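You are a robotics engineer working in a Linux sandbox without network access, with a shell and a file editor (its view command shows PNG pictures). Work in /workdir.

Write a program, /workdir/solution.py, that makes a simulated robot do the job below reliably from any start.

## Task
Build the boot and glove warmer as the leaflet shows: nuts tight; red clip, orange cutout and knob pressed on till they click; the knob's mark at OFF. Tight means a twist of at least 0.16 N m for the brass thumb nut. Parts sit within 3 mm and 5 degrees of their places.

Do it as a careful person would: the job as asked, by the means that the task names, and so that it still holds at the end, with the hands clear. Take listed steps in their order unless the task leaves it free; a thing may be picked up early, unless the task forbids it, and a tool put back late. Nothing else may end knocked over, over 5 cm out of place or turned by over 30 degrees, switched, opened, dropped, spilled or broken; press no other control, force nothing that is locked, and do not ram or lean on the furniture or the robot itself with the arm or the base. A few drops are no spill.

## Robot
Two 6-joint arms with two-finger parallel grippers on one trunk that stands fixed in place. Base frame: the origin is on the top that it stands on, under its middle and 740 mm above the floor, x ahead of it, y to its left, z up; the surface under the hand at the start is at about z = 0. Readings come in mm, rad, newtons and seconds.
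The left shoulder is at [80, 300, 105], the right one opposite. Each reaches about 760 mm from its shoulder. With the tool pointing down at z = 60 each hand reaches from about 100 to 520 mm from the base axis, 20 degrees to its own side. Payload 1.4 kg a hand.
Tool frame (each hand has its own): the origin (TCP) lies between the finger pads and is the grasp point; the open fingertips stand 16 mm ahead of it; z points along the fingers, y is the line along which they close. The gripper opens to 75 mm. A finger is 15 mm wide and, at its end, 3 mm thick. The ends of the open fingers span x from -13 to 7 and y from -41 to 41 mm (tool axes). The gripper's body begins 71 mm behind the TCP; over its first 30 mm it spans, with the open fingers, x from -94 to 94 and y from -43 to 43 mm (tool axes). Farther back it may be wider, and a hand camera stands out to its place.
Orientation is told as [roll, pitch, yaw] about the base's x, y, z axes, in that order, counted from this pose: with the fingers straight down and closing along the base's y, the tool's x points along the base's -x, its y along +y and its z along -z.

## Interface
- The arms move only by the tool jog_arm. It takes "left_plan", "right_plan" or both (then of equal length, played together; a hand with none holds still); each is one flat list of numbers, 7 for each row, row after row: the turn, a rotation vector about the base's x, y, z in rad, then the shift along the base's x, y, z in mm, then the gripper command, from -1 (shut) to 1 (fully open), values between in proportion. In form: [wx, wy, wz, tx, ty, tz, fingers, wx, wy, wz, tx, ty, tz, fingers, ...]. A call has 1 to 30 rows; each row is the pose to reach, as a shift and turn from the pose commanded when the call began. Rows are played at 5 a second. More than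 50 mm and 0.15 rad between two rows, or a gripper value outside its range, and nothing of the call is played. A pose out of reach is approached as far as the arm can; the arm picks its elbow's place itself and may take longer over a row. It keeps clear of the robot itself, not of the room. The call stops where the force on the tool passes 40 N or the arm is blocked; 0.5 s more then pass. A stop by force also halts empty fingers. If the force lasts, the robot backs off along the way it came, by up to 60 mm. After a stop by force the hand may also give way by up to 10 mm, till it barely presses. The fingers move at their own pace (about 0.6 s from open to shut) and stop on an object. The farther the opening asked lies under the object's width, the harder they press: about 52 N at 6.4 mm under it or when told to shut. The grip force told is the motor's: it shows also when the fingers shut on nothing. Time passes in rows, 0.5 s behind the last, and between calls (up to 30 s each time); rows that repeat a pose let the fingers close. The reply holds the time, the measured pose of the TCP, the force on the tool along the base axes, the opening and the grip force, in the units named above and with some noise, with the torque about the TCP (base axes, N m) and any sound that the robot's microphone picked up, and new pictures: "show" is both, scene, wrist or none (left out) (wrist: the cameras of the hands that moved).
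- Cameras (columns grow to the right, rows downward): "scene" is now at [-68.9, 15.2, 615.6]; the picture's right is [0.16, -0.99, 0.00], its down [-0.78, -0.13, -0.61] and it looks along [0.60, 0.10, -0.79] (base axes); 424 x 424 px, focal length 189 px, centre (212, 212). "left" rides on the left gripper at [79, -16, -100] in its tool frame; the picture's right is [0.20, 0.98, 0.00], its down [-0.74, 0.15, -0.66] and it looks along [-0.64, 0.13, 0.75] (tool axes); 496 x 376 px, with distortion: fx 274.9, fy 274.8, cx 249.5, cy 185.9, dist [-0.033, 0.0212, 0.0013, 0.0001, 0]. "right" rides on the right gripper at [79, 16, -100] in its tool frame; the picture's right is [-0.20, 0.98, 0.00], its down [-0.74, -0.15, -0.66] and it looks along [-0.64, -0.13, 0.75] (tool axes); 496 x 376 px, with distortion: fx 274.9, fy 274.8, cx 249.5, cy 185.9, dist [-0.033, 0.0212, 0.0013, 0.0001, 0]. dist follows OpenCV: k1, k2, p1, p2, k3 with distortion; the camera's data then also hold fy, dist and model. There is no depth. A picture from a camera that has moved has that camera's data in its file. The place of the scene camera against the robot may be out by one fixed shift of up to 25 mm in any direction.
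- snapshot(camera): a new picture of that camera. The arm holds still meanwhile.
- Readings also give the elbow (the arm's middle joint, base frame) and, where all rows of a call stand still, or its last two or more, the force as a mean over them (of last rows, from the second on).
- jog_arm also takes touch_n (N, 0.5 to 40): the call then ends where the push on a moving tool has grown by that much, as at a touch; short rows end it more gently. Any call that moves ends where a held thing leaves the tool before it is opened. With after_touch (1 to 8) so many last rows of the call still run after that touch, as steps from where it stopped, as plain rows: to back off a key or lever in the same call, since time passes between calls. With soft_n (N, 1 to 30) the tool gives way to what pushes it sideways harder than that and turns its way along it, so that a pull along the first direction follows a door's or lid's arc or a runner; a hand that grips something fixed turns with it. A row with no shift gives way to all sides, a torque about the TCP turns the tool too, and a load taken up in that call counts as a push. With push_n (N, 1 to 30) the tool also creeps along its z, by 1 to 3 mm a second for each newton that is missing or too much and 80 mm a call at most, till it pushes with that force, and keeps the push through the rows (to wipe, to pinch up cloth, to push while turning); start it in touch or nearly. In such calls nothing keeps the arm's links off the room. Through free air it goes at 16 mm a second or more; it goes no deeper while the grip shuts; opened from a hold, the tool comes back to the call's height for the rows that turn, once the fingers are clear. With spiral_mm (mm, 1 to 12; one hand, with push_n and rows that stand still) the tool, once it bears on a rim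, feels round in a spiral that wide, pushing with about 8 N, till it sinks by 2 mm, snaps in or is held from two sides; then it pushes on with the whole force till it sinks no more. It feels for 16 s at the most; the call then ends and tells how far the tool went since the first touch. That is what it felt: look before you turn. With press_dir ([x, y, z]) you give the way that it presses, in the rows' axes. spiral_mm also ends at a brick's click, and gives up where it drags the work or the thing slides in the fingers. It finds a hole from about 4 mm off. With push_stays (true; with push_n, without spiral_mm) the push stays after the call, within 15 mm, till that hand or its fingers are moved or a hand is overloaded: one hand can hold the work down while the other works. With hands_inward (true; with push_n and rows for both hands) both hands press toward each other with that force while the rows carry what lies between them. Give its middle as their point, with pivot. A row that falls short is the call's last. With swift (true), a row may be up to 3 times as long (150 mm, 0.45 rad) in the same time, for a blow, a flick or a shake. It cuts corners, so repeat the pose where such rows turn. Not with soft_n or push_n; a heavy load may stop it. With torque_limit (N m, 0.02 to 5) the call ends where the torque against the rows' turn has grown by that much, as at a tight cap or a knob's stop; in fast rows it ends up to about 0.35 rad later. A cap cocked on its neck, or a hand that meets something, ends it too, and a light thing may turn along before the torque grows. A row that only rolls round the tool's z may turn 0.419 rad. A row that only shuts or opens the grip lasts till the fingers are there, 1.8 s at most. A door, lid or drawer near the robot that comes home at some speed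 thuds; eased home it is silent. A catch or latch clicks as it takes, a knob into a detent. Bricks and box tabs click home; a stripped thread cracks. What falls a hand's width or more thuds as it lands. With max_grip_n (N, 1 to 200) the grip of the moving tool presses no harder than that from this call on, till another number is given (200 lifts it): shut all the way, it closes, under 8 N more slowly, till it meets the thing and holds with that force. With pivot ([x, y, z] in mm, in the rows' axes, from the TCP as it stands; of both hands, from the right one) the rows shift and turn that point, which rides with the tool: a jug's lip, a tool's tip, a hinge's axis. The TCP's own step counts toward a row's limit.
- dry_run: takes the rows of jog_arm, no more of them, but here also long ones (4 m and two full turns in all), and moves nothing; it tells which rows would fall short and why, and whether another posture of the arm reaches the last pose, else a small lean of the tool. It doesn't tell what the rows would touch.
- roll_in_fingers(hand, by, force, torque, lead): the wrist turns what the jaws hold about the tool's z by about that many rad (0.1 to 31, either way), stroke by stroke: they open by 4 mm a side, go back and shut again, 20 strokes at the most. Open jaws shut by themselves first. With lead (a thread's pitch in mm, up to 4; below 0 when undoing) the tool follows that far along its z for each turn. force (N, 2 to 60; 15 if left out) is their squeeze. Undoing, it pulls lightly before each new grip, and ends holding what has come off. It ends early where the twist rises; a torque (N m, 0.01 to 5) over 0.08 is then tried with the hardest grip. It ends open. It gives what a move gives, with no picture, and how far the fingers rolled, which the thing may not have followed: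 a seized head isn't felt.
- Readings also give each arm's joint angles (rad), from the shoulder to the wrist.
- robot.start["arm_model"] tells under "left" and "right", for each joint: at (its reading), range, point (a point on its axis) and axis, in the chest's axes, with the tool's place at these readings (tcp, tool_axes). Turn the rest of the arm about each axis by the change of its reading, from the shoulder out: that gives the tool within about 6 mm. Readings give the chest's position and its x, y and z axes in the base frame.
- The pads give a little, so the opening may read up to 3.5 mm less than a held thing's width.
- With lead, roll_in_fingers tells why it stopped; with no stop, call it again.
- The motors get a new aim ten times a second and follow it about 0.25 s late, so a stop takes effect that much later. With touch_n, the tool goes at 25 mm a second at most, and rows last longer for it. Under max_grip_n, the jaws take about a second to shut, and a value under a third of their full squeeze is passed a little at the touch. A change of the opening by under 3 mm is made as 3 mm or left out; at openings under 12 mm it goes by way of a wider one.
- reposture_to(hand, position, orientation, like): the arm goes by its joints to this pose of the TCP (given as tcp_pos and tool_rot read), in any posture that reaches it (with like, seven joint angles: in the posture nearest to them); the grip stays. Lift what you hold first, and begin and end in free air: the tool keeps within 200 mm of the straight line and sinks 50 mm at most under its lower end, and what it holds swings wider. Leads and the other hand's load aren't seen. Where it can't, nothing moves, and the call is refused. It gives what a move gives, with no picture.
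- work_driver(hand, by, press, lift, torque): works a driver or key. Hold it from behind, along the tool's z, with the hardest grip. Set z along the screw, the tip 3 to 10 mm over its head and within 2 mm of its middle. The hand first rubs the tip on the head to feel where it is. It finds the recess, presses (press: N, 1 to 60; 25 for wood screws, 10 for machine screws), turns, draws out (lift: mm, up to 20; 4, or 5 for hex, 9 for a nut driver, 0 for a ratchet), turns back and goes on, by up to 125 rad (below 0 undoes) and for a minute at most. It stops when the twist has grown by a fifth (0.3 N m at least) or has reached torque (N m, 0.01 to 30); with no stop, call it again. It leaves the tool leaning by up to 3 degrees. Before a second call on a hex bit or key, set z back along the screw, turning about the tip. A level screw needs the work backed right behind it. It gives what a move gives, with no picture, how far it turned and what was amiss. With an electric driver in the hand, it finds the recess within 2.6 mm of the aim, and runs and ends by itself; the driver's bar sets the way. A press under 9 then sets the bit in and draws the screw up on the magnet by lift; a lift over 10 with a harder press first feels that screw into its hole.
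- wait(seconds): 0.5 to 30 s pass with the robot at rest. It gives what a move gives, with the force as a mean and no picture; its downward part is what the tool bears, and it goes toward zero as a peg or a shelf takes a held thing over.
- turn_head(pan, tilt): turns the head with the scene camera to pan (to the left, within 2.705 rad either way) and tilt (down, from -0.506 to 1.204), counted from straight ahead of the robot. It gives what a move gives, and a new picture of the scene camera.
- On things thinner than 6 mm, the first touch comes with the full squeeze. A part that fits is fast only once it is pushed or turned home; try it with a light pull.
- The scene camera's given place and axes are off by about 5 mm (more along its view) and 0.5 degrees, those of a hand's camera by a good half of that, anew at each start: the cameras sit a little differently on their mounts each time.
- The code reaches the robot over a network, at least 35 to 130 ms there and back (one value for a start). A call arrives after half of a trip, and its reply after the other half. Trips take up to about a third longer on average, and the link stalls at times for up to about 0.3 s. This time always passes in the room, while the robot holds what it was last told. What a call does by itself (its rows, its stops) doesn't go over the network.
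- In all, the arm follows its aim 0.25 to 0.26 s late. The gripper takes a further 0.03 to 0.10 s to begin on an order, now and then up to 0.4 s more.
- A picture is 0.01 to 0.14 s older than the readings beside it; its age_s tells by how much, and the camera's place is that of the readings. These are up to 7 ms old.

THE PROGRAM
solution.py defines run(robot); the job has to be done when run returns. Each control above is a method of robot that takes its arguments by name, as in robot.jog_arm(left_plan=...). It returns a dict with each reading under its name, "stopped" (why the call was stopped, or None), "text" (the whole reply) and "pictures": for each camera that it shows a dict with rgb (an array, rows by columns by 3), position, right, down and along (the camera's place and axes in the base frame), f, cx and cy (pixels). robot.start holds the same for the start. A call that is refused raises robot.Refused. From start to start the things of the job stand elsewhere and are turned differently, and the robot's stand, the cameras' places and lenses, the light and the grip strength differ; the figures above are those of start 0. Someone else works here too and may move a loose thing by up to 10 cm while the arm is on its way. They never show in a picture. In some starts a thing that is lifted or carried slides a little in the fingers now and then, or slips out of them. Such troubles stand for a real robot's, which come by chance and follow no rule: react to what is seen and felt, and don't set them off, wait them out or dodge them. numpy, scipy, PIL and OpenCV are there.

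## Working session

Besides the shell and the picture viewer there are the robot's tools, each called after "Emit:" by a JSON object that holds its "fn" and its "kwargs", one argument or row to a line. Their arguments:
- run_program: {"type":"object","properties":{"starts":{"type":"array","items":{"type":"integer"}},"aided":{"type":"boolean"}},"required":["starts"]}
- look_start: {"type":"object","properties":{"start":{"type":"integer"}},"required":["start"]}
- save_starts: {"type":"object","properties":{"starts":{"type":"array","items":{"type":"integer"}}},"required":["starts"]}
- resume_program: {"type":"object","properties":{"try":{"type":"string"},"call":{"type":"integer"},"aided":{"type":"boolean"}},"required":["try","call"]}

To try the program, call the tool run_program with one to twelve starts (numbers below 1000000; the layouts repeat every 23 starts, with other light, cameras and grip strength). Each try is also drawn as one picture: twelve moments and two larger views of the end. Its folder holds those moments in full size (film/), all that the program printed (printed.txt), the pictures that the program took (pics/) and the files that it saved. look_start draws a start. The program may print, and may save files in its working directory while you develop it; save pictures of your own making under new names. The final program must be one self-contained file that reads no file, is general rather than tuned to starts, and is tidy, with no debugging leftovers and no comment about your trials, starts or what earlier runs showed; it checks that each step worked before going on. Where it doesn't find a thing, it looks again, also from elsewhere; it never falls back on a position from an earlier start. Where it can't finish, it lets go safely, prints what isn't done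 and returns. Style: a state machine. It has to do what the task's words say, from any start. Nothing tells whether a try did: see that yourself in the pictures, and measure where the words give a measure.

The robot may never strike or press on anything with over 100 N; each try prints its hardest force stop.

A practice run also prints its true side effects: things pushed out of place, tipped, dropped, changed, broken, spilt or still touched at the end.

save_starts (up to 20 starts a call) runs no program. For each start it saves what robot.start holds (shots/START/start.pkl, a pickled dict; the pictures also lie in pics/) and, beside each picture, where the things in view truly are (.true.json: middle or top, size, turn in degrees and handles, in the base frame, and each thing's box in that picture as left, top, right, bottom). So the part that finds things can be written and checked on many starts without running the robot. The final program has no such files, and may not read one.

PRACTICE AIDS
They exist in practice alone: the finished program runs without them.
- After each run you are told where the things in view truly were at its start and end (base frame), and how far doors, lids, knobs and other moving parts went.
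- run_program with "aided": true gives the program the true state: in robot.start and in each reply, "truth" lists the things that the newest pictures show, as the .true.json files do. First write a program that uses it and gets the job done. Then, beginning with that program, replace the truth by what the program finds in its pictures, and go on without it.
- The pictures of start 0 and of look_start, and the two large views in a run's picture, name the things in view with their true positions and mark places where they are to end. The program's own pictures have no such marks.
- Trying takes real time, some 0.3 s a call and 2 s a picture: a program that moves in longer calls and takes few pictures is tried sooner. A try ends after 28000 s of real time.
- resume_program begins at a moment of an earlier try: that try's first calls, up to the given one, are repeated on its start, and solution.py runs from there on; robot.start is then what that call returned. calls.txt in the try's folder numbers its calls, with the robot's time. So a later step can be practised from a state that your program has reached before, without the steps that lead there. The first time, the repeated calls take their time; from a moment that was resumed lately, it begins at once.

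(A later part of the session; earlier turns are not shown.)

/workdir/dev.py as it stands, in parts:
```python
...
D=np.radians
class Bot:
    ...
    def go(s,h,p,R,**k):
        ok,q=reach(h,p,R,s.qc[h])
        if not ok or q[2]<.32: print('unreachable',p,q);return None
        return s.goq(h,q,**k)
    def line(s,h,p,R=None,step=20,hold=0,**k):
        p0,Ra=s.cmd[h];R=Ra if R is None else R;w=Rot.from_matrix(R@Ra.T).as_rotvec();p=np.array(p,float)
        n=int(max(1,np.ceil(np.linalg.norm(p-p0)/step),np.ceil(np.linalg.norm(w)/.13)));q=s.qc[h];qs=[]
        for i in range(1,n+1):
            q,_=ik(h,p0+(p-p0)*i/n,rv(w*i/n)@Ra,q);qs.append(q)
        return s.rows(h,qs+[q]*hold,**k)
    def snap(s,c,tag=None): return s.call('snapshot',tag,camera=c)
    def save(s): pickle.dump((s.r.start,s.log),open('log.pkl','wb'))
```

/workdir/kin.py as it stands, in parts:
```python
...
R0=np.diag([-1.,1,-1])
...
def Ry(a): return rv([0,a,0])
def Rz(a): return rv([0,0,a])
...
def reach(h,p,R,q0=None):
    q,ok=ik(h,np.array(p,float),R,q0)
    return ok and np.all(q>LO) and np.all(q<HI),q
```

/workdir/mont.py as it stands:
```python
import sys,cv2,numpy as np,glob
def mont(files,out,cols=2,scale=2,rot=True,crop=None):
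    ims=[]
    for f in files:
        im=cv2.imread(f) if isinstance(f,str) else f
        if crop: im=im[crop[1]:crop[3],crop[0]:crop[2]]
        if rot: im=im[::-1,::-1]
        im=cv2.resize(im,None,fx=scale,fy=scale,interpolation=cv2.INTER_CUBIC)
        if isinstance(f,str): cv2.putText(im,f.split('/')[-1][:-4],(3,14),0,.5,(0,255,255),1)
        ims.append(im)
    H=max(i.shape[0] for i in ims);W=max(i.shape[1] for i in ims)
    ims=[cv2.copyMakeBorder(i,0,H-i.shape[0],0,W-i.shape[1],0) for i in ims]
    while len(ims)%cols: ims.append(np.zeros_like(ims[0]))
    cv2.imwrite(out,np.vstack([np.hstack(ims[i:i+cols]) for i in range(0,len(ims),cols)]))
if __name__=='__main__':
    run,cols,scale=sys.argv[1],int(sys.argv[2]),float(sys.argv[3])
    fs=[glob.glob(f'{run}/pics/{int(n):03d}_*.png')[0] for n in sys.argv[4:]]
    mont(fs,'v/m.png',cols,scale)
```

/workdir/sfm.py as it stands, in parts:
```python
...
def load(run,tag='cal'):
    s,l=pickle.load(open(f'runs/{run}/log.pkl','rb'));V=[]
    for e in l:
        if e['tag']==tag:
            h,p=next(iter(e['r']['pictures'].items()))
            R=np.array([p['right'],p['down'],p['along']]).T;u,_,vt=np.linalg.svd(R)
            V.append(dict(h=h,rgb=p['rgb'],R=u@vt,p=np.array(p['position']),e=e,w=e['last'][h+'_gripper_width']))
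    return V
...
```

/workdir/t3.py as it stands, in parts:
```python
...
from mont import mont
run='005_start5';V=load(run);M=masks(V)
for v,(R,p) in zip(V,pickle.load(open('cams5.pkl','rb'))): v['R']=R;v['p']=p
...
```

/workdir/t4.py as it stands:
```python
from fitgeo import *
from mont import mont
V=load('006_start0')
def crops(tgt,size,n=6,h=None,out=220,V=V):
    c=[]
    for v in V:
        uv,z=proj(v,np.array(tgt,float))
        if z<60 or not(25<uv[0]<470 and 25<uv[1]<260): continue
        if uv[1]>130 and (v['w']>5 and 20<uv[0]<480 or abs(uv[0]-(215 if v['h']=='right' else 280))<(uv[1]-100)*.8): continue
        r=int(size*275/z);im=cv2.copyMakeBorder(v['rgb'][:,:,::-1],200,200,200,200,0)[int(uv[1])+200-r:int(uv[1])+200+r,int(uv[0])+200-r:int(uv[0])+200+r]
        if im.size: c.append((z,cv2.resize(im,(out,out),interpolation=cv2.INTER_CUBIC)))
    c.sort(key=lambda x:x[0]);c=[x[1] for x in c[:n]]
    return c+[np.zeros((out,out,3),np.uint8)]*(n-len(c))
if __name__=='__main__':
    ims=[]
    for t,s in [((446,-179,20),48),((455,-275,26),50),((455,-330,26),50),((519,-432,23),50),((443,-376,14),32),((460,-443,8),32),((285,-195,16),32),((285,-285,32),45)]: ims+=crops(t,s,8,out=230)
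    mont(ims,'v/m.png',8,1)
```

View /workdir/v/m.png

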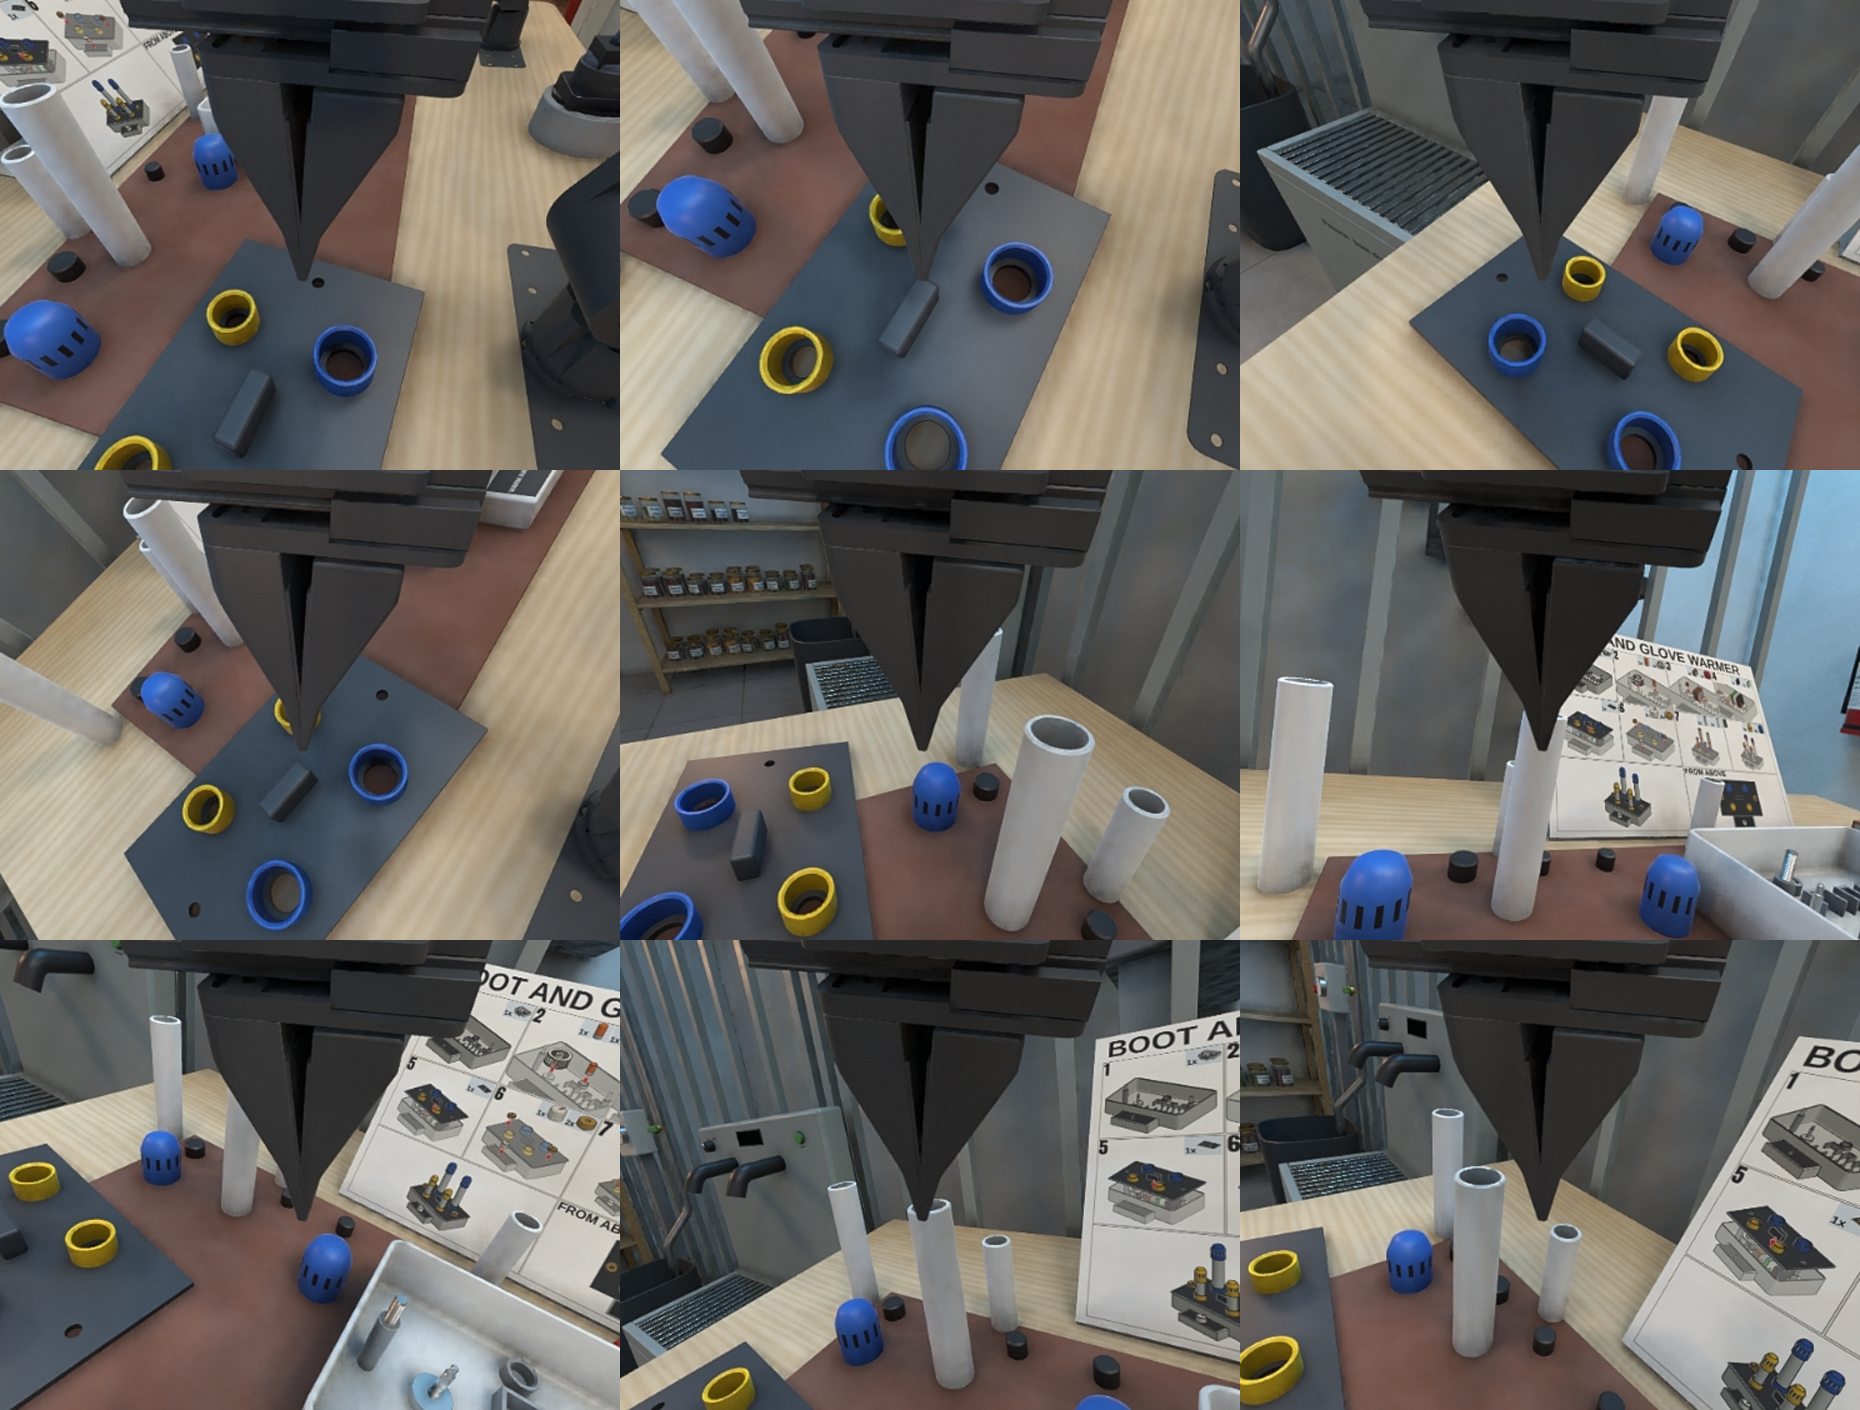

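View /workdir/v/m1.png

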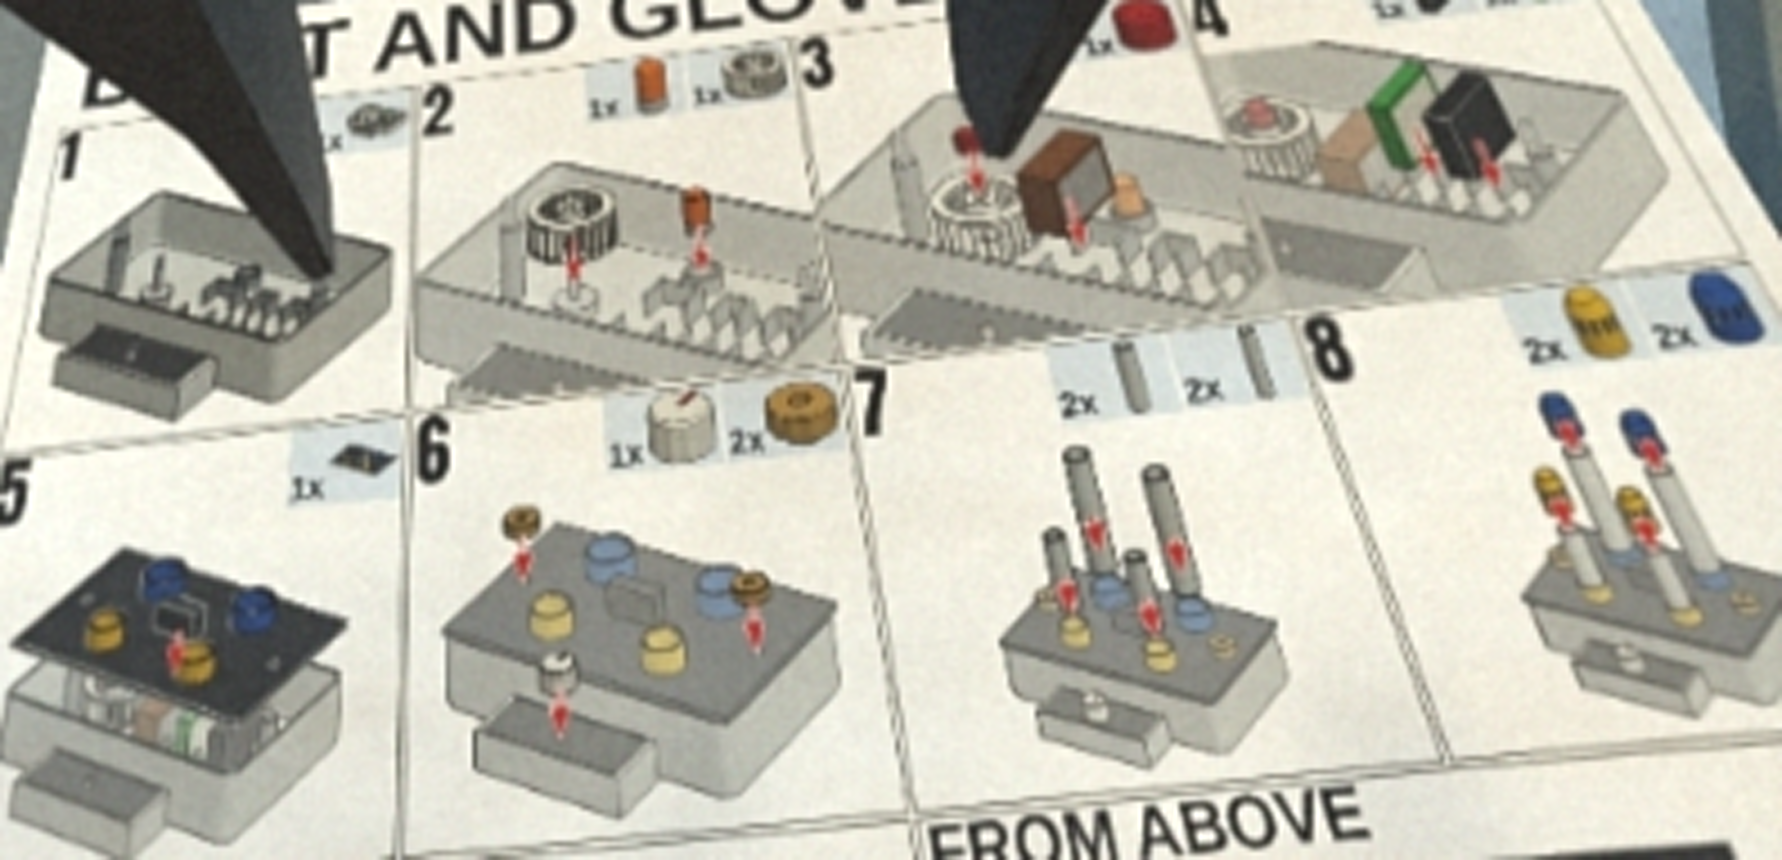

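```bash
mkdir -p /workdir/src; cd /workdir; cat > src/a_head.py <<'E'
"""Builds the boot and glove warmer with two arms.

Units are mm, rad, N and s. A pose is a 4 x 4 matrix; most helpers also take stacks of them.
"""
import itertools
from dataclasses import dataclass, field
from functools import cached_property

import cv2
import numpy as np
from scipy.spatial.transform import Rotation

X, Y, Z = np.eye(3)
rad = np.radians


# ---------------------------------------------------------------- poses

def norm(v):
    return np.linalg.norm(v, axis=-1)


def unit(v):
    return v / np.maximum(norm(v), 1e-9)[..., None]


def turn(rotvec):
    """Rotation matrices of rotation vectors."""
    rotvec = np.array(rotvec, float)
    return Rotation.from_rotvec(rotvec.reshape(-1, 3)).as_matrix().reshape(rotvec.shape + (3,))


def about(axis, angle):
    return turn(np.multiply.outer(angle, axis))


def rotvec_of(rot):
    return Rotation.from_matrix(np.array(rot).reshape(-1, 3, 3)).as_rotvec().reshape(rot.shape[:-1])


def pose(place=(0, 0, 0), rot=np.eye(3)):
    place = np.asarray(place, float)
    out = np.zeros(np.broadcast_shapes(place.shape[:-1], rot.shape[:-2]) + (4, 4))
    out[..., :3, :3], out[..., :3, 3], out[..., 3, 3] = rot, place, 1
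    return out


def at(T):
    return T[..., :3, 3]


def axes(T):
    return T[..., :3, :3]


def inv(T):
    back = np.swapaxes(axes(T), -1, -2)
    return pose(-(back @ at(T)[..., None])[..., 0], back)


def carry(T, points):
    """Points (n, 3) of a frame, in the frame that holds its pose."""
    return np.asarray(points, float) @ np.swapaxes(axes(T), -1, -2) + at(T)[..., None, :]


def shifted(T, shift):
    return pose(at(T) + shift, axes(T))


def nudged(T, step):
    """The pose turned about its own origin by step[:3] and shifted by step[3:], in the outer axes."""
    return pose(at(T) + step[..., 3:], turn(step[..., :3]) @ axes(T))


def gap(A, B):
    """The step that nudges A into B."""
    return np.concatenate([rotvec_of(axes(B) @ np.swapaxes(axes(A), -1, -2)), at(B) - at(A)], -1)


def aligning(a, b):
    """The smallest rotation that takes direction a to direction b."""
    axis = np.cross(a, b)
    return about(unit(axis), np.arctan2(norm(axis), a @ b))


def heading(v):
    return np.arctan2(v[..., 1], v[..., 0])


def wrap(angle):
    return (angle + np.pi) % (2 * np.pi) - np.pi


# ---------------------------------------------------------------- arm kinematics

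HANDS = ("left", "right")
SIDE = {"left": 1, "right": -1}
DOWN = np.diag([-1.0, 1.0, -1.0])
SHOULDER = np.array([20.0, 0, 105])
UPPER_ARM = np.array([0, 0, 264.0])
FOREARM = np.array([245.0, 0, 60])
WRIST = np.array([0, 0, -74.0])
HAND = np.array([-44.0, 0, -166.3])
JOINT_MIN = np.array([-2.5, -1.45, 0.34, -1.53, -1.45, -2.04])
JOINT_MAX = np.array([2.5, 2.0, 2.95, 1.53, 1.45, 2.04])


def base_of(hand):
    return np.array([60.0, 300 * SIDE[hand], 0])


def linkage(hand, q):
    """Tool pose, a point on each joint's axis and the axes. Joints count alike on both arms."""
    q = np.asarray(q, float)
    swing = about(Z, q[..., 0])
    upper = swing @ about(Y, q[..., 1])
    fore = upper @ about(Y, q[..., 2] - np.pi / 2)
    wrist = fore @ about(Y, q[..., 3] - np.pi / 2)
    yawed = wrist @ about(X, q[..., 4])
    rolled = yawed @ about(Z, q[..., 5])
    root = np.broadcast_to(base_of(hand), q.shape[:-1] + (3,))
    shoulder = root + swing @ SHOULDER
    elbow = shoulder + upper @ UPPER_ARM
    bend = elbow + fore @ FOREARM
    centre = bend + wrist @ WRIST
    points = np.stack([root, shoulder, elbow, bend, centre, centre], -2)
    dirs = np.stack([swing @ Z, swing @ Y, swing @ Y, swing @ Y, wrist @ X, yawed @ Z], -2)
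    return pose(centre + rolled @ HAND, rolled @ DOWN), points, dirs


def forward(hand, q):
    return linkage(hand, q)[0]


def jacobian(hand, q, point=None):
    """Turn and shift of a point that rides on the tool (default: the TCP), for each joint."""
    tool, points, dirs = linkage(hand, q)
    point = at(tool) if point is None else point
    return np.swapaxes(np.concatenate([dirs, np.cross(dirs, point[..., None, :] - points)], -1), -1, -2)


def inverse(hand, T):
    """Joint angles for tool poses; the elbow's angle is 0 where a pose is out of reach."""
    rolled = axes(T) @ DOWN
    centre = at(T) - rolled @ HAND - base_of(hand)
    swing = heading(centre)
    rest = about(Z, -swing) @ rolled
    pitch = np.arctan2(rest[..., 0, 2], rest[..., 2, 2])
    out = norm(centre[..., :2]) - WRIST[2] * np.sin(pitch) - SHOULDER[0]
    up = centre[..., 2] - WRIST[2] * np.cos(pitch) - SHOULDER[2]
    a, b = norm(UPPER_ARM), norm(FOREARM)
    cosine = (out ** 2 + up ** 2 - a * a - b * b) / (2 * a * b)
    bent = np.arccos(np.clip(cosine, -1, 1))
    shoulder = np.arctan2(out, up) - np.arctan2(b * np.sin(bent), a + b * np.cos(bent))
    elbow = bent + np.arctan2(FOREARM[2], FOREARM[0])
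    return np.stack([swing, shoulder, np.where(cosine < 1, elbow, 0), wrap(pitch + np.pi - shoulder - elbow),
                     -np.arcsin(np.clip(rest[..., 1, 2], -1, 1)), np.arctan2(rest[..., 1, 0], rest[..., 1, 1])], -1)


def weight_torque(hand, q):
    """The torque (N m) that the arm's own weight puts on each joint."""
    tool, points, dirs = linkage(hand, q)
    middles = (points[..., 1:4, :] + points[..., 2:5, :]) / 2
    masses = np.concatenate([middles, carry(tool, [[-44, 0, -131], [-25, 0, -85]])], -2)
    weights = np.array([1.47, 0.98, 0.47, 0.4, 0.75]) * 9.81e-3 * (np.arange(1, 6) >= np.arange(6)[:, None])
    levers = np.einsum("jm,...mk->...jk", weights, masses) - weights.sum(1)[:, None] * points
    return (np.cross(levers, -Z) * dirs).sum(-1)
E
cat > src/b_solid.py <<'E'


# ---------------------------------------------------------------- solid models

class Box:
    """A box along the axes of its solid, with rounded edges."""

    def __init__(self, xs, ys, zs, colour=None, fillet=0.0, drawn=True, solid=True):
        self.lo, self.hi = np.sort(np.array([xs, ys, zs], float)).T
        self.colour, self.fillet, self.drawn, self.solid = colour, fillet, drawn, solid

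    def distance(self, points):
        d = np.abs(points - (self.lo + self.hi) / 2) - (self.hi - self.lo) / 2
        return norm(np.maximum(d, 0)) + np.minimum(d.max(-1), 0)

    def entry(self, start, ray, inset=0.0):
        """How far along its ray each start enters the box; infinite where it misses."""
        inset = np.minimum(inset, (self.hi - self.lo) / 2)
        a, b = (self.lo + inset - start) / ray, (self.hi - inset - start) / ray
        near = np.maximum(np.minimum(a, b).max(-1), 0)
        return np.where(near < np.maximum(a, b).min(-1), near, np.inf)

    def rims(self, spacing):
        """Points on the edges, with the normals of the two faces that meet there."""
        size = self.hi - self.lo
        for k in np.flatnonzero(size > 4):
            count = max(1, int((size[k] - 3) / spacing))
            along = self.lo[k] + 1.5 + (size[k] - 3) * (np.arange(count) + 0.5) / count
            i, j = (k + 1) % 3, (k + 2) % 3
            for u, v in itertools.product((-1, 1), repeat=2):
                points = np.tile(np.where(u * np.eye(3)[i] + v * np.eye(3)[j] > 0, self.hi, self.lo), (count, 1))
                points[:, k] = along
                yield points, u * np.eye(3)[i], v * np.eye(3)[j], self.fillet

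    def flanks(self, eye, spacing):
        return ()


class Tube:
    """An upright cylinder, hollow if it has a bore. Its top may be rounded more than its foot."""

    def __init__(self, radius, zs, colour=None, bore=0.0, xy=(0, 0), fillet=0.0, dome=None, drawn=True, solid=True):
        self.radius, self.bore, self.xy = radius, bore, np.array(xy, float)
        self.lo, self.hi = np.r_[self.xy - radius, zs[0]], np.r_[self.xy + radius, zs[1]]
        self.colour, self.fillet, self.drawn, self.solid = colour, fillet, drawn, solid
        self.dome = fillet if dome is None else dome

    def distance(self, points):
        r = norm(points[..., :2] - self.xy)
        across = np.maximum(r - self.radius, self.bore - r if self.bore else -np.inf)
        along = np.maximum(self.lo[2] - points[..., 2], points[..., 2] - self.hi[2])
        return np.hypot(np.maximum(across, 0), np.maximum(along, 0)) + np.minimum(np.maximum(across, along), 0)

    def entry(self, start, ray, inset=0.0):
        offset, flat = start[..., :2] - self.xy, ray[..., :2]
        square = (flat ** 2).sum(-1)
        nearest = -(offset * flat).sum(-1) / square

        def chord(radius):
            half = np.sqrt(np.maximum(nearest ** 2 - ((offset ** 2).sum(-1) - radius ** 2) / square, 0))
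            return nearest - half, nearest + half

        top = self.hi[2] - inset - (0.75 * self.dome if self.dome > 3 else 0)
        a, b = (self.lo[2] + inset - start[..., 2]) / ray[..., 2], (top - start[..., 2]) / ray[..., 2]
        first, last = chord(self.radius - inset)
        near, far = np.maximum(np.maximum(np.minimum(a, b), first), 0), np.minimum(np.maximum(a, b), last)
        if self.bore:
            first, last = chord(self.bore + inset)
            near = np.where((near >= first) & (near < last), last, near)
        return np.where(near < far, near, np.inf)

    def rims(self, spacing):
        for radius, outward in ((self.radius, 1), (self.bore, -1)):
            if radius:
                count = 4 * max(3, int(np.pi / 2 * radius / spacing))
                radial = about(Z, (np.arange(count) + 0.5) * 2 * np.pi / count) @ X
                for z, up in ((self.lo[2], -Z), (self.hi[2], Z)):
                    fillet = 0 if outward < 0 else self.dome if up[2] > 0 else self.fillet
                    yield np.r_[self.xy, z] + radius * radial, outward * radial, up, fillet

    def flanks(self, eye, spacing):
        """Points and normals on the two straight outlines, as seen from the eye."""
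        toward = eye[:2] - self.xy
        low, high = self.lo[2] + self.fillet, self.hi[2] - self.dome
        count = max(1, round((high - low) / spacing))
        for side in (-1, 1):
            normal = about(Z, heading(toward) + side * np.arccos(min(1, self.radius / norm(toward)))) @ X
            heights = low + (high - low) * (np.arange(count) + 0.5) / count
            yield np.r_[self.xy, 0] + self.radius * normal + np.outer(heights, Z), np.tile(normal, (count, 1))


class Solid:
    """A rigid union of boxes and tubes. A piece that isn't solid is a marking or a hole on another."""

    def __init__(self, *pieces, spacing=2.5):
        self.pieces, self.spacing = pieces, spacing
        self.bulk = [piece for piece in pieces if piece.solid]
        self.lo = np.min([piece.lo for piece in pieces], 0)
        self.hi = np.max([piece.hi for piece in pieces], 0)
        self.corners = np.array(list(itertools.product(*zip(self.lo, self.hi))))

    def distance(self, points):
        return np.min([piece.distance(points) for piece in self.bulk], 0)

    def hides(self, points, eye, slack=0.1):
        """Which points the solid hides from the eye (both in its own frame)."""
        ray = eye - points + 1e-7
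        return np.any([piece.entry(points, ray, slack + 0.45 * piece.fillet) < 1 for piece in self.bulk], 0)

    @cached_property
    def rims(self):
        rows = []
        for piece in self.pieces:
            for points, n1, n2, fillet in piece.rims(self.spacing) if piece.drawn else ():
                n1, n2 = np.broadcast_to(n1, points.shape), np.broadcast_to(n2, points.shape)
                keep = self.distance(points + 0.5 * (n1 + n2)) > 0
                for other in self.bulk if piece.solid else ():
                    if other is not piece and other.colour == piece.colour:
                        keep &= (other.distance(points + 0.5 * (n1 - n2)) > 0) == (
                            other.distance(points + 0.5 * (n2 - n1)) > 0) | (
                            other.distance(points + 0.5 * (n1 + n2)) < 0) | (
                            np.minimum(other.distance(points + 1.5 * n1 + 0.5 * n2),
                                       other.distance(points + 1.5 * n2 + 0.5 * n1)) < 0)
                rows.append(np.c_[points, n1, n2, np.full(len(points), fillet)][keep])
        return np.vstack(rows)

    def edges(self, eye):
        """Points, tangents and outward normals of the edges that show from the eye."""
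        points, n1, n2, fillet = np.split(self.rims, [3, 6, 9], 1)
        core = points - fillet * (n1 + n2)
        sight = unit(eye - core)
        a, b = (n1 * sight).sum(1, keepdims=True), (n2 * sight).sum(1, keepdims=True)
        outline = a * b < 0
        normals = unit(np.where(outline, np.abs(b) * n1 + np.abs(a) * n2, n1 + n2))
        tangents = np.where(outline & (fillet > 3), np.cross(normals, sight), np.cross(n1, n2))
        keep = (outline | (a > 0) & (fillet < 3))[:, 0]
        found = [((core + fillet * normals)[keep], tangents[keep], normals[keep])]
        for piece in self.bulk:
            for points, normals in piece.flanks(eye, self.spacing) if piece.drawn else ():
                found.append((points, np.tile(Z, (len(points), 1)), normals))
        points, tangents, normals = (np.vstack(column) for column in zip(*found))
        seen = ~self.hides(points + 0.05 * normals, eye)
        return points[seen], tangents[seen], normals[seen]
E
cat > build.py <<'E'
import glob,sys
src=''.join(open(f).read() for f in sorted(glob.glob('/workdir/src/*.py')))
open('/workdir/core.py','w').write(src)
if len(sys.argv)>1 and sys.argv[1]=='final': open('/workdir/solution.py','w').write(src)
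E
python3 build.py; python3 - <<'E'
import core as c,kin,numpy as np
rng=np.random.default_rng(0)
for h in c.HANDS:
    s=c.SIDE[h];q=rng.uniform(c.JOINT_MIN,c.JOINT_MAX,(200,6));q[:,1]=rng.uniform(0,1,200);q[:,2]=rng.uniform(.4,1.6,200)
    T=c.forward(h,q);p,R=kin.fk(h,[-s*q[0,0],*q[0,1:4],s*q[0,4]+np.pi/2,s*q[0,5]])
    print(np.abs(c.at(T[0])-p).max(),np.abs(c.axes(T[0])-R).max(),np.abs(c.inverse(h,T)-q).max())
print(c.weight_torque('left',[0,.44,1.33,1.37,0,0]))
E
```

```text
1.1368683772161603e-13 7.771561172376096e-16 1.0158540675320182e-14
2.2737367544323206e-13 6.661338147750939e-16 6.38378239159465e-15
[ 0.00000000e+00  8.75863049e+00  5.07974175e+00 -1.37017748e-01
  8.88177293e-16  0.00000000e+00]
```

```bash
cd /workdir; python3 - <<'E'
s=open('src/b_solid.py').read()
a=s.index("                keep = self.distance(points + 0.5 * (n1 + n2)) > 0");b=s.index("        return np.vstack(rows)")
s=s[:a]+'''                around = points + 0.5 * np.array([n1 - n2, n2 - n1, n1 + n2])
                filled = np.zeros(around.shape[:2], bool)
                for other in self.bulk if piece.solid else ():
                    if other.colour == piece.colour:
                        filled |= other.distance(around) < 0
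                flush = filled.sum(0) % 2 == 1
                rows.append(np.c_[points, n1, n2, np.full(len(points), fillet)][~flush])
'''+s[b:]
open('src/b_solid.py','w').write(s)
E
cat > solution.py <<'E'
import sys,os
sys.path.insert(0,'/workdir')
from dev import *
from scipy.spatial.transform import Rotation as Rot
def run(robot):
    b=Bot(robot);rng=np.random.default_rng(2)
    for h in SIDE:
        b.line(h,b.cmd[h][0]+[-10,0,70],Ry(D(-18))@R0)
        b.go(h,[260,330*SIDE[h],220],Ry(D(-25))@R0)
    # the left hand shows itself, the right camera looks
    b.go('left',[200,90,170],Rz(D(-55))@Ry(D(-10))@R0)
    for i,(yaw,g) in enumerate([(-55,1),(-10,1),(35,1),(60,1),(-100,1),(-145,1),(-165,1),(-55,-1),(-10,-1),(35,-1),(-100,-1),(-145,-1)]):
        M=Rz(D(yaw))@Ry(0);M=Rot.from_rotvec(np.array([-.82,-.57,0])*D(14)).as_matrix()@M
        wr=np.array([215,95,315.]);p=wr+M@[-44,0,-166.3]
        if b.go('left',p,M@R0,g=g,hold=3) is None: continue
        for pr,tilt in ([([200,-200,130],45),([190,-190,250],30)] if i%2==0 else [([190,-190,250],30),([200,-200,130],45)]):
            if b.go('right',np.array(pr)+[0,50,0],Rz(D(80))@Ry(D(-tilt))@R0,g=1,hold=2) is not None: b.snap('right','grip')
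    b.save()
E
```

```text
(no output)
```

Emit:
{"fn": "run_program", "kwargs": {
  "starts": [0]
}}

```text
start 0: the program ran to its end; ended at 82 s after 65 calls; force stops 0; side effects: none; picture: runs/007_start0/film.png
truly, at the start (base frame, mm): white fan wheel middle [446.0, -179.0, 20.0], turned 9.0 degrees; copper heater block middle [455.0, -275.0, 26.0], turned -90.0 degrees; green dust filter middle [455.0, -330.0, 29.0], turned -90.0 degrees; black charcoal filter middle [519.0, -432.0, 23.0], turned -9.0 degrees; black warmer deck middle [261.0, 396.0, 22.0], turned 82.0 degrees; long air pipe middle [478.0, 452.0, 75.0], turned 67.0 degrees; blue boot nozzle middle [408.0, 388.0, 32.0], turned 70.0 degrees; short air pipe middle [496.0, 279.0, 51.0], turned 57.0 degrees; yellow glove nozzle middle [285.0, -285.0, 32.0], turned -90.0 degrees; long air pipe middle [421.0, 293.0, 81.0], turned -12.0 degrees; blue boot nozzle middle [389.0, 174.0, 32.0], turned 180.0 degrees; short air pipe middle [483.0, 45.0, 51.0], turned -63.0 degrees; yellow glove nozzle middle [285.0, -365.0, 32.0], turned -90.0 degrees; red fan clip middle [490.0, -79.0, 12.0], turned 125.0 degrees; orange thermal cutout middle [443.0, -376.0, 14.0], turned -137.0 degrees; brass thumb nut middle [460.0, -443.0, 8.0], turned 171.0 degrees
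truly, at the end (base frame, mm): white fan wheel middle [446.0, -179.0, 20.0], turned 9.0 degrees; copper heater block middle [455.0, -275.0, 26.0], turned -90.0 degrees; green dust filter middle [455.0, -330.0, 29.0], turned -90.0 degrees; black warmer deck middle [261.0, 396.0, 22.0], turned 82.0 degrees; long air pipe middle [478.0, 452.0, 75.0], turned 67.0 degrees; blue boot nozzle middle [408.0, 388.0, 32.0], turned 70.0 degrees; short air pipe middle [496.0, 279.0, 51.0], turned 57.0 degrees; long air pipe middle [421.0, 293.0, 81.0], turned -12.0 degrees; blue boot nozzle middle [389.0, 174.0, 32.0], turned 180.0 degrees; short air pipe middle [483.0, 45.0, 51.0], turned -63.0 degrees; yellow glove nozzle middle [285.0, -365.0, 32.0], turned -90.0 degrees; red fan clip middle [490.0, -79.0, 12.0], turned 125.0 degrees; grey warmer case middle [320.0, 5.0, 47.0], turned -90.0 degrees; brown parts board middle [345.0, 5.0, 11.0], turned -90.0 degrees; warmer leaflet middle [618.0, 8.0, 133.0], turned -91.0 degrees
```

```bash
cd /workdir; python3 - <<'E'
from t4 import *
V=load('007_start0','grip');print(len(V))
ims=[v['rgb'][:,:,::-1].copy() for v in V]
mont([(255*(i/255.)**.6).astype(np.uint8) for i in ims[:12]],'v/m.png',4,.95)
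E
```

```text
24
```

View /workdir/v/m.png

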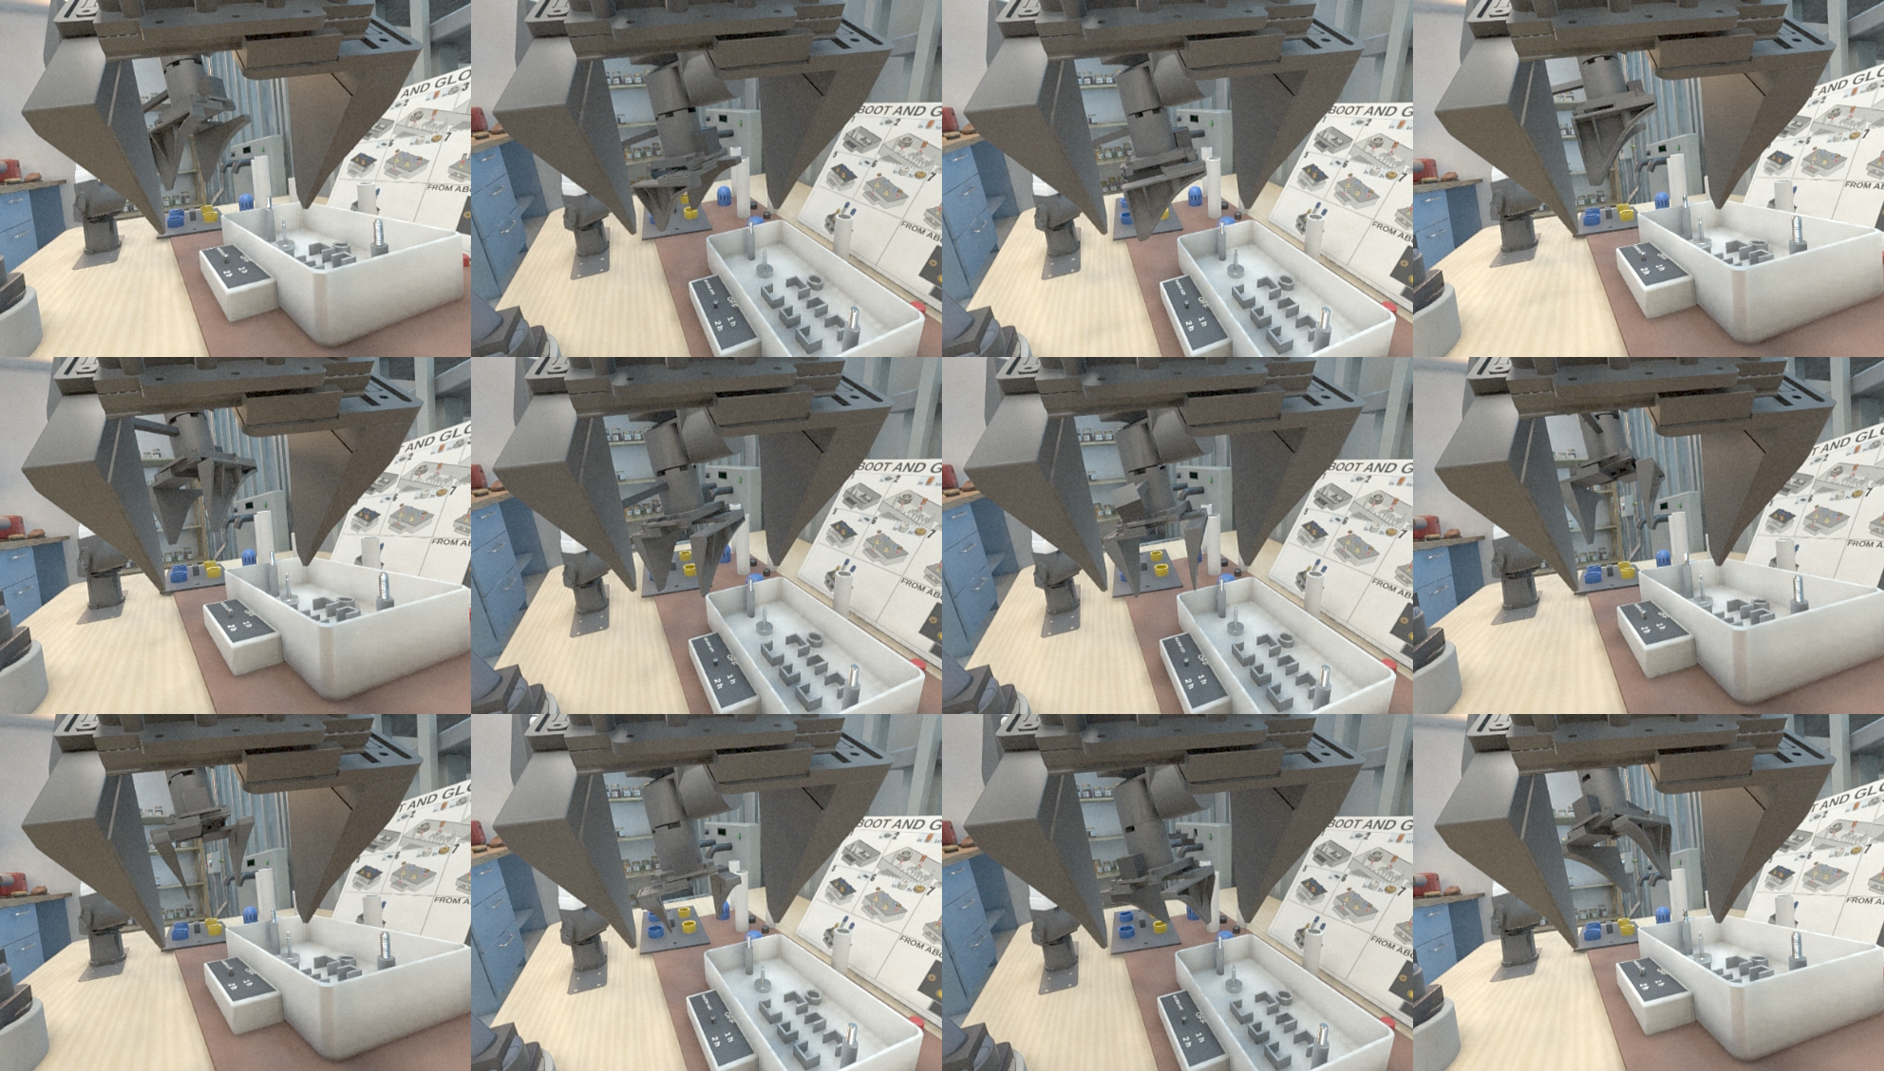

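```bash
cd /workdir; python3 - <<'E'
from t4 import *
V=load('005_start5');V6=load('006_start0')
ims=[]
for VV,h in((V,'left'),(V6,'right')):
    for w in (75,0):
        a=np.array([v['rgb'] for v in VV if v['h']==h and abs(v['w']-w)<5]);print(h,w,len(a),[v['w'] for v in VV if v['h']==h][:3])
        m=a.mean(0);im=(255*np.clip((m-25)/130,0,1)**.6).astype(np.uint8)[110:,:,::-1]
        im=cv2.resize(im,None,fx=2,fy=2,interpolation=cv2.INTER_CUBIC)
        for u in range(0,496,20):
            if u%40==0: cv2.putText(im,str(u),(u*2-8,10),0,.35,(0,0,255),1)
            for v in range(120,376,20): im[(v-110)*2:(v-110)*2+2,u*2:u*2+2]=(0,0,255)
        for v in range(120,376,20): cv2.putText(im,str(v),(0,(v-110)*2+4),0,.35,(0,0,255),1)
        ims.append(im)
mont(ims,'v/m.png',2,1,rot=False)
E
```

```text
left 75 20 [75.0, 0.0, 37.9]
left 0 20 [75.0, 0.0, 37.9]
right 75 4 [74.9, 0.0, 38.1]
right 0 36 [74.9, 0.0, 38.1]
```

View /workdir/v/m.png

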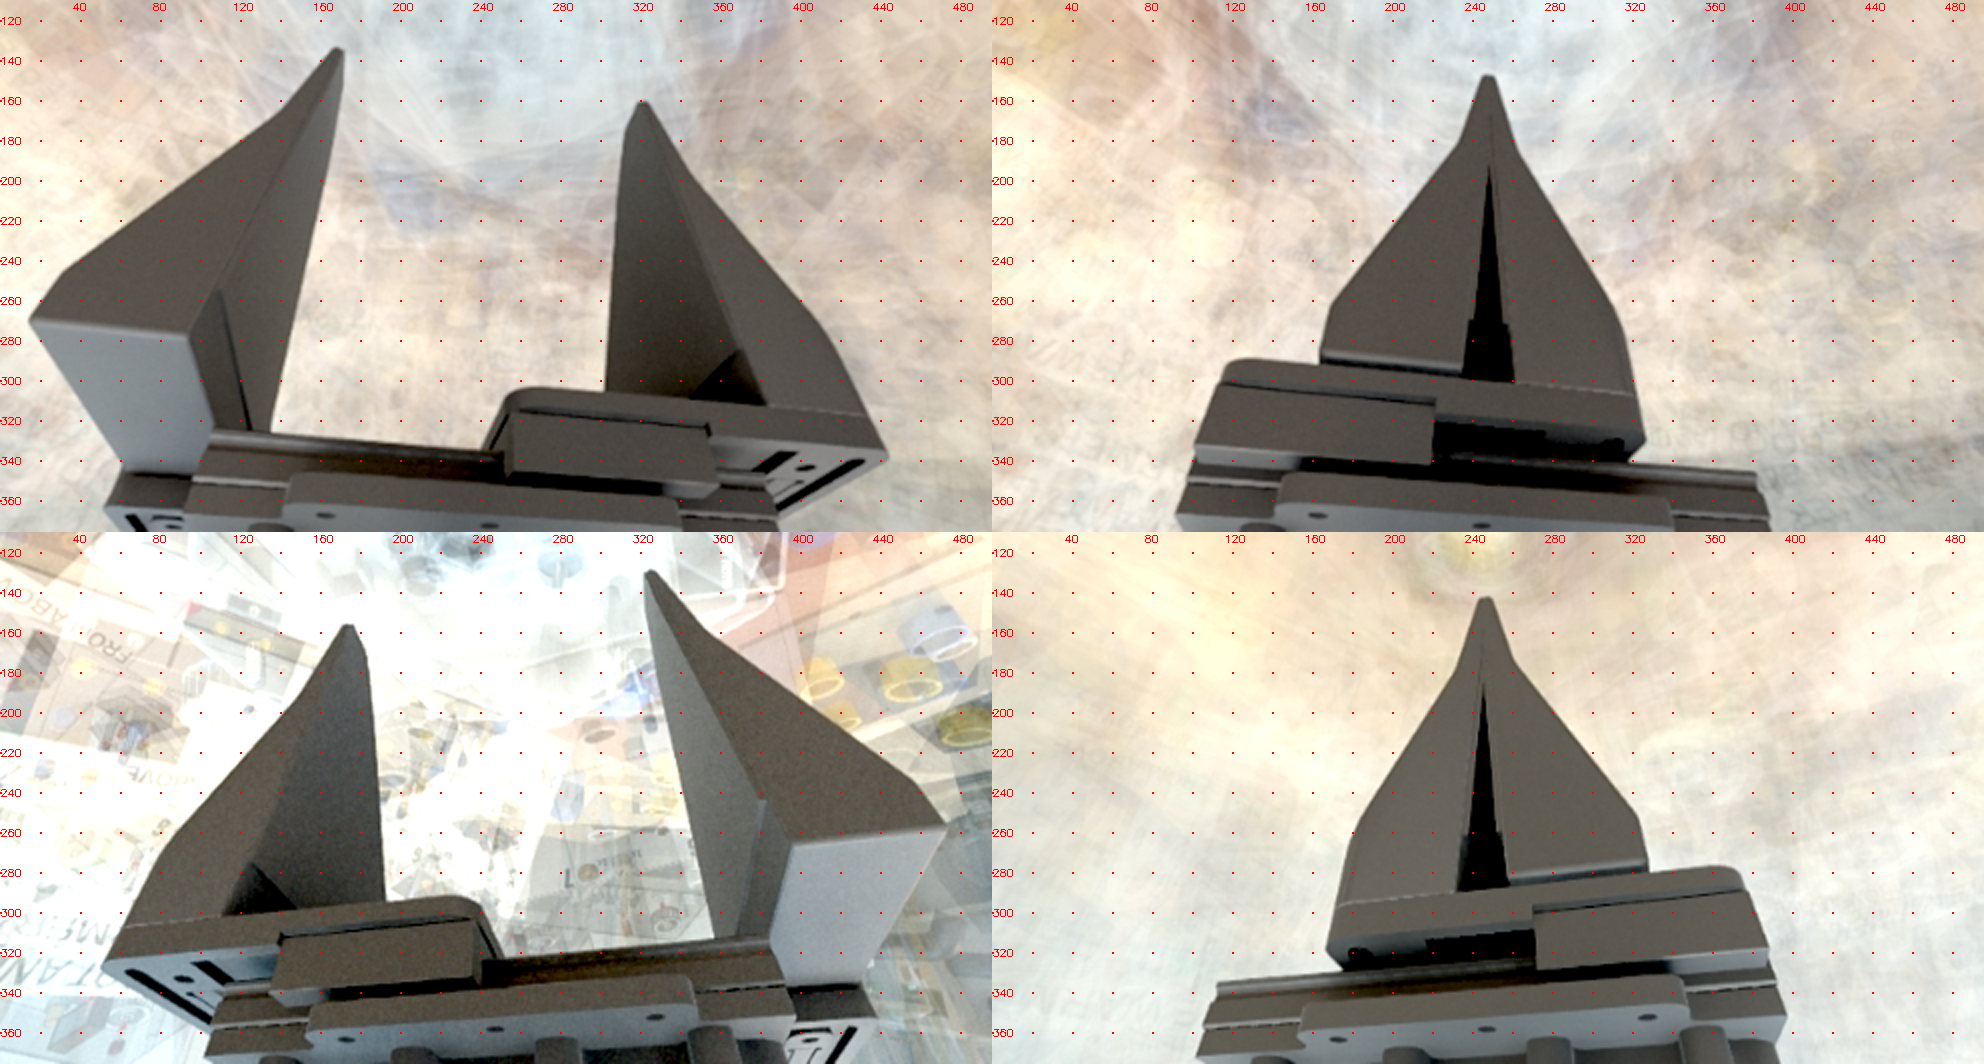

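```bash
cd /workdir; python3 - <<'E'
from sfm import *
Rc=np.array([[0.2037,-0.7384,-0.6428],[0.979,0.1537,0.1336],[0.0002,-0.6566,0.7543]]);pc=np.array([78.82,-16.42,-100.41])
Rc=Rc@rv(np.array([-.4,.9,-.85])*.01);pc=pc+[1.8,.17,-.65]
def ray(u): return Rc@np.r_[cv2.undistortPoints(np.array([[u]],float),K,DIST)[0,0],1]
def tri(obs):
    A=np.zeros((3,3));b=np.zeros(3);L=[]
    for u,s,w in obs:
        d=ray(u)*[1,s,1];o=pc*[1,s,1]-[0,w/2,0];d/=np.linalg.norm(d);P=np.eye(3)-np.outer(d,d);A+=P;b+=P@o;L.append((P,o))
    x=np.linalg.solve(A,b);return x,[round(np.linalg.norm(P@(x-o)),1) for P,o in L]
for n,o in dict(tip=[((168,133),-1,75),((246,147),-1,0),((321,160),1,75),((249,147),1,0)],kink=[((140,167),-1,75),((234,181),-1,0),((344,196),1,75),((263,185),1,0)],
  up=[((32,245),-1,75),((170,261),-1,0),((411,275),1,75),((311,264),1,0)],corner=[((14,269),-1,75),((164,288),-1,0)],inner=[((94,277),-1,75),((235,295),-1,0)],base=[((430,317),1,75),((320,307),1,0)],carr=[((443,338),1,75),((326,330),1,0)],carr2=[((253,308),1,75),((118,291),1,0)],
  back=[((171,150),-1,75),((312,175),1,75)]).items(): print(n,*tri(o))
for u,s in[((135,325),-1),((302,305),1),((171,150),-1),((312,175),1),((152,238),-1),((306,240),1)]:
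    d=ray(u);print([pc+d*(s*y-pc[1])/d[1] for y in (37.5,39.5)])
E
```

```text
tip [ 5.95  1.27 15.55] [np.float64(1.2), np.float64(0.2), np.float64(0.4), np.float64(1.2)]
kink [  6.21   6.53 -12.23] [np.float64(1.3), np.float64(0.3), np.float64(1.3), np.float64(0.3)]
up [  4.64  23.9  -50.52] [np.float64(3.6), np.float64(2.4), np.float64(2.9), np.float64(3.0)]
corner [  7.89  23.8  -63.39] [np.float64(0.3), np.float64(0.3)]
inner [  8.55   4.39 -63.54] [np.float64(0.3), np.float64(0.3)]
base [  6.44  21.67 -63.59] [np.float64(0.2), np.float64(0.2)]
carr [  7.29  21.72 -70.27] [np.float64(0.3), np.float64(0.3)]
carr2 [  4.56 -35.84 -64.73] [np.float64(0.4), np.float64(0.4)]
back [-5.87  1.17 17.92] [np.float64(0.0), np.float64(0.0)]
[array([-46.73, -37.5 , -53.35]), array([-58.72, -39.5 , -48.86])]
[array([-43.04,  37.5 , -38.79]), array([-47.65,  39.5 , -36.47])]
[array([ -1.36, -37.5 ,  11.74]), array([ -9.07, -39.5 ,  22.36])]
[array([-4.05, 37.5 , 15.38]), array([-7.2 , 39.5 , 19.72])]
[array([-24.38, -37.5 , -24.59]), array([-34.27, -39.5 , -17.39])]
[array([-25.78,  37.5 , -12.21]), array([-29.73,  39.5 ,  -8.91])]
```

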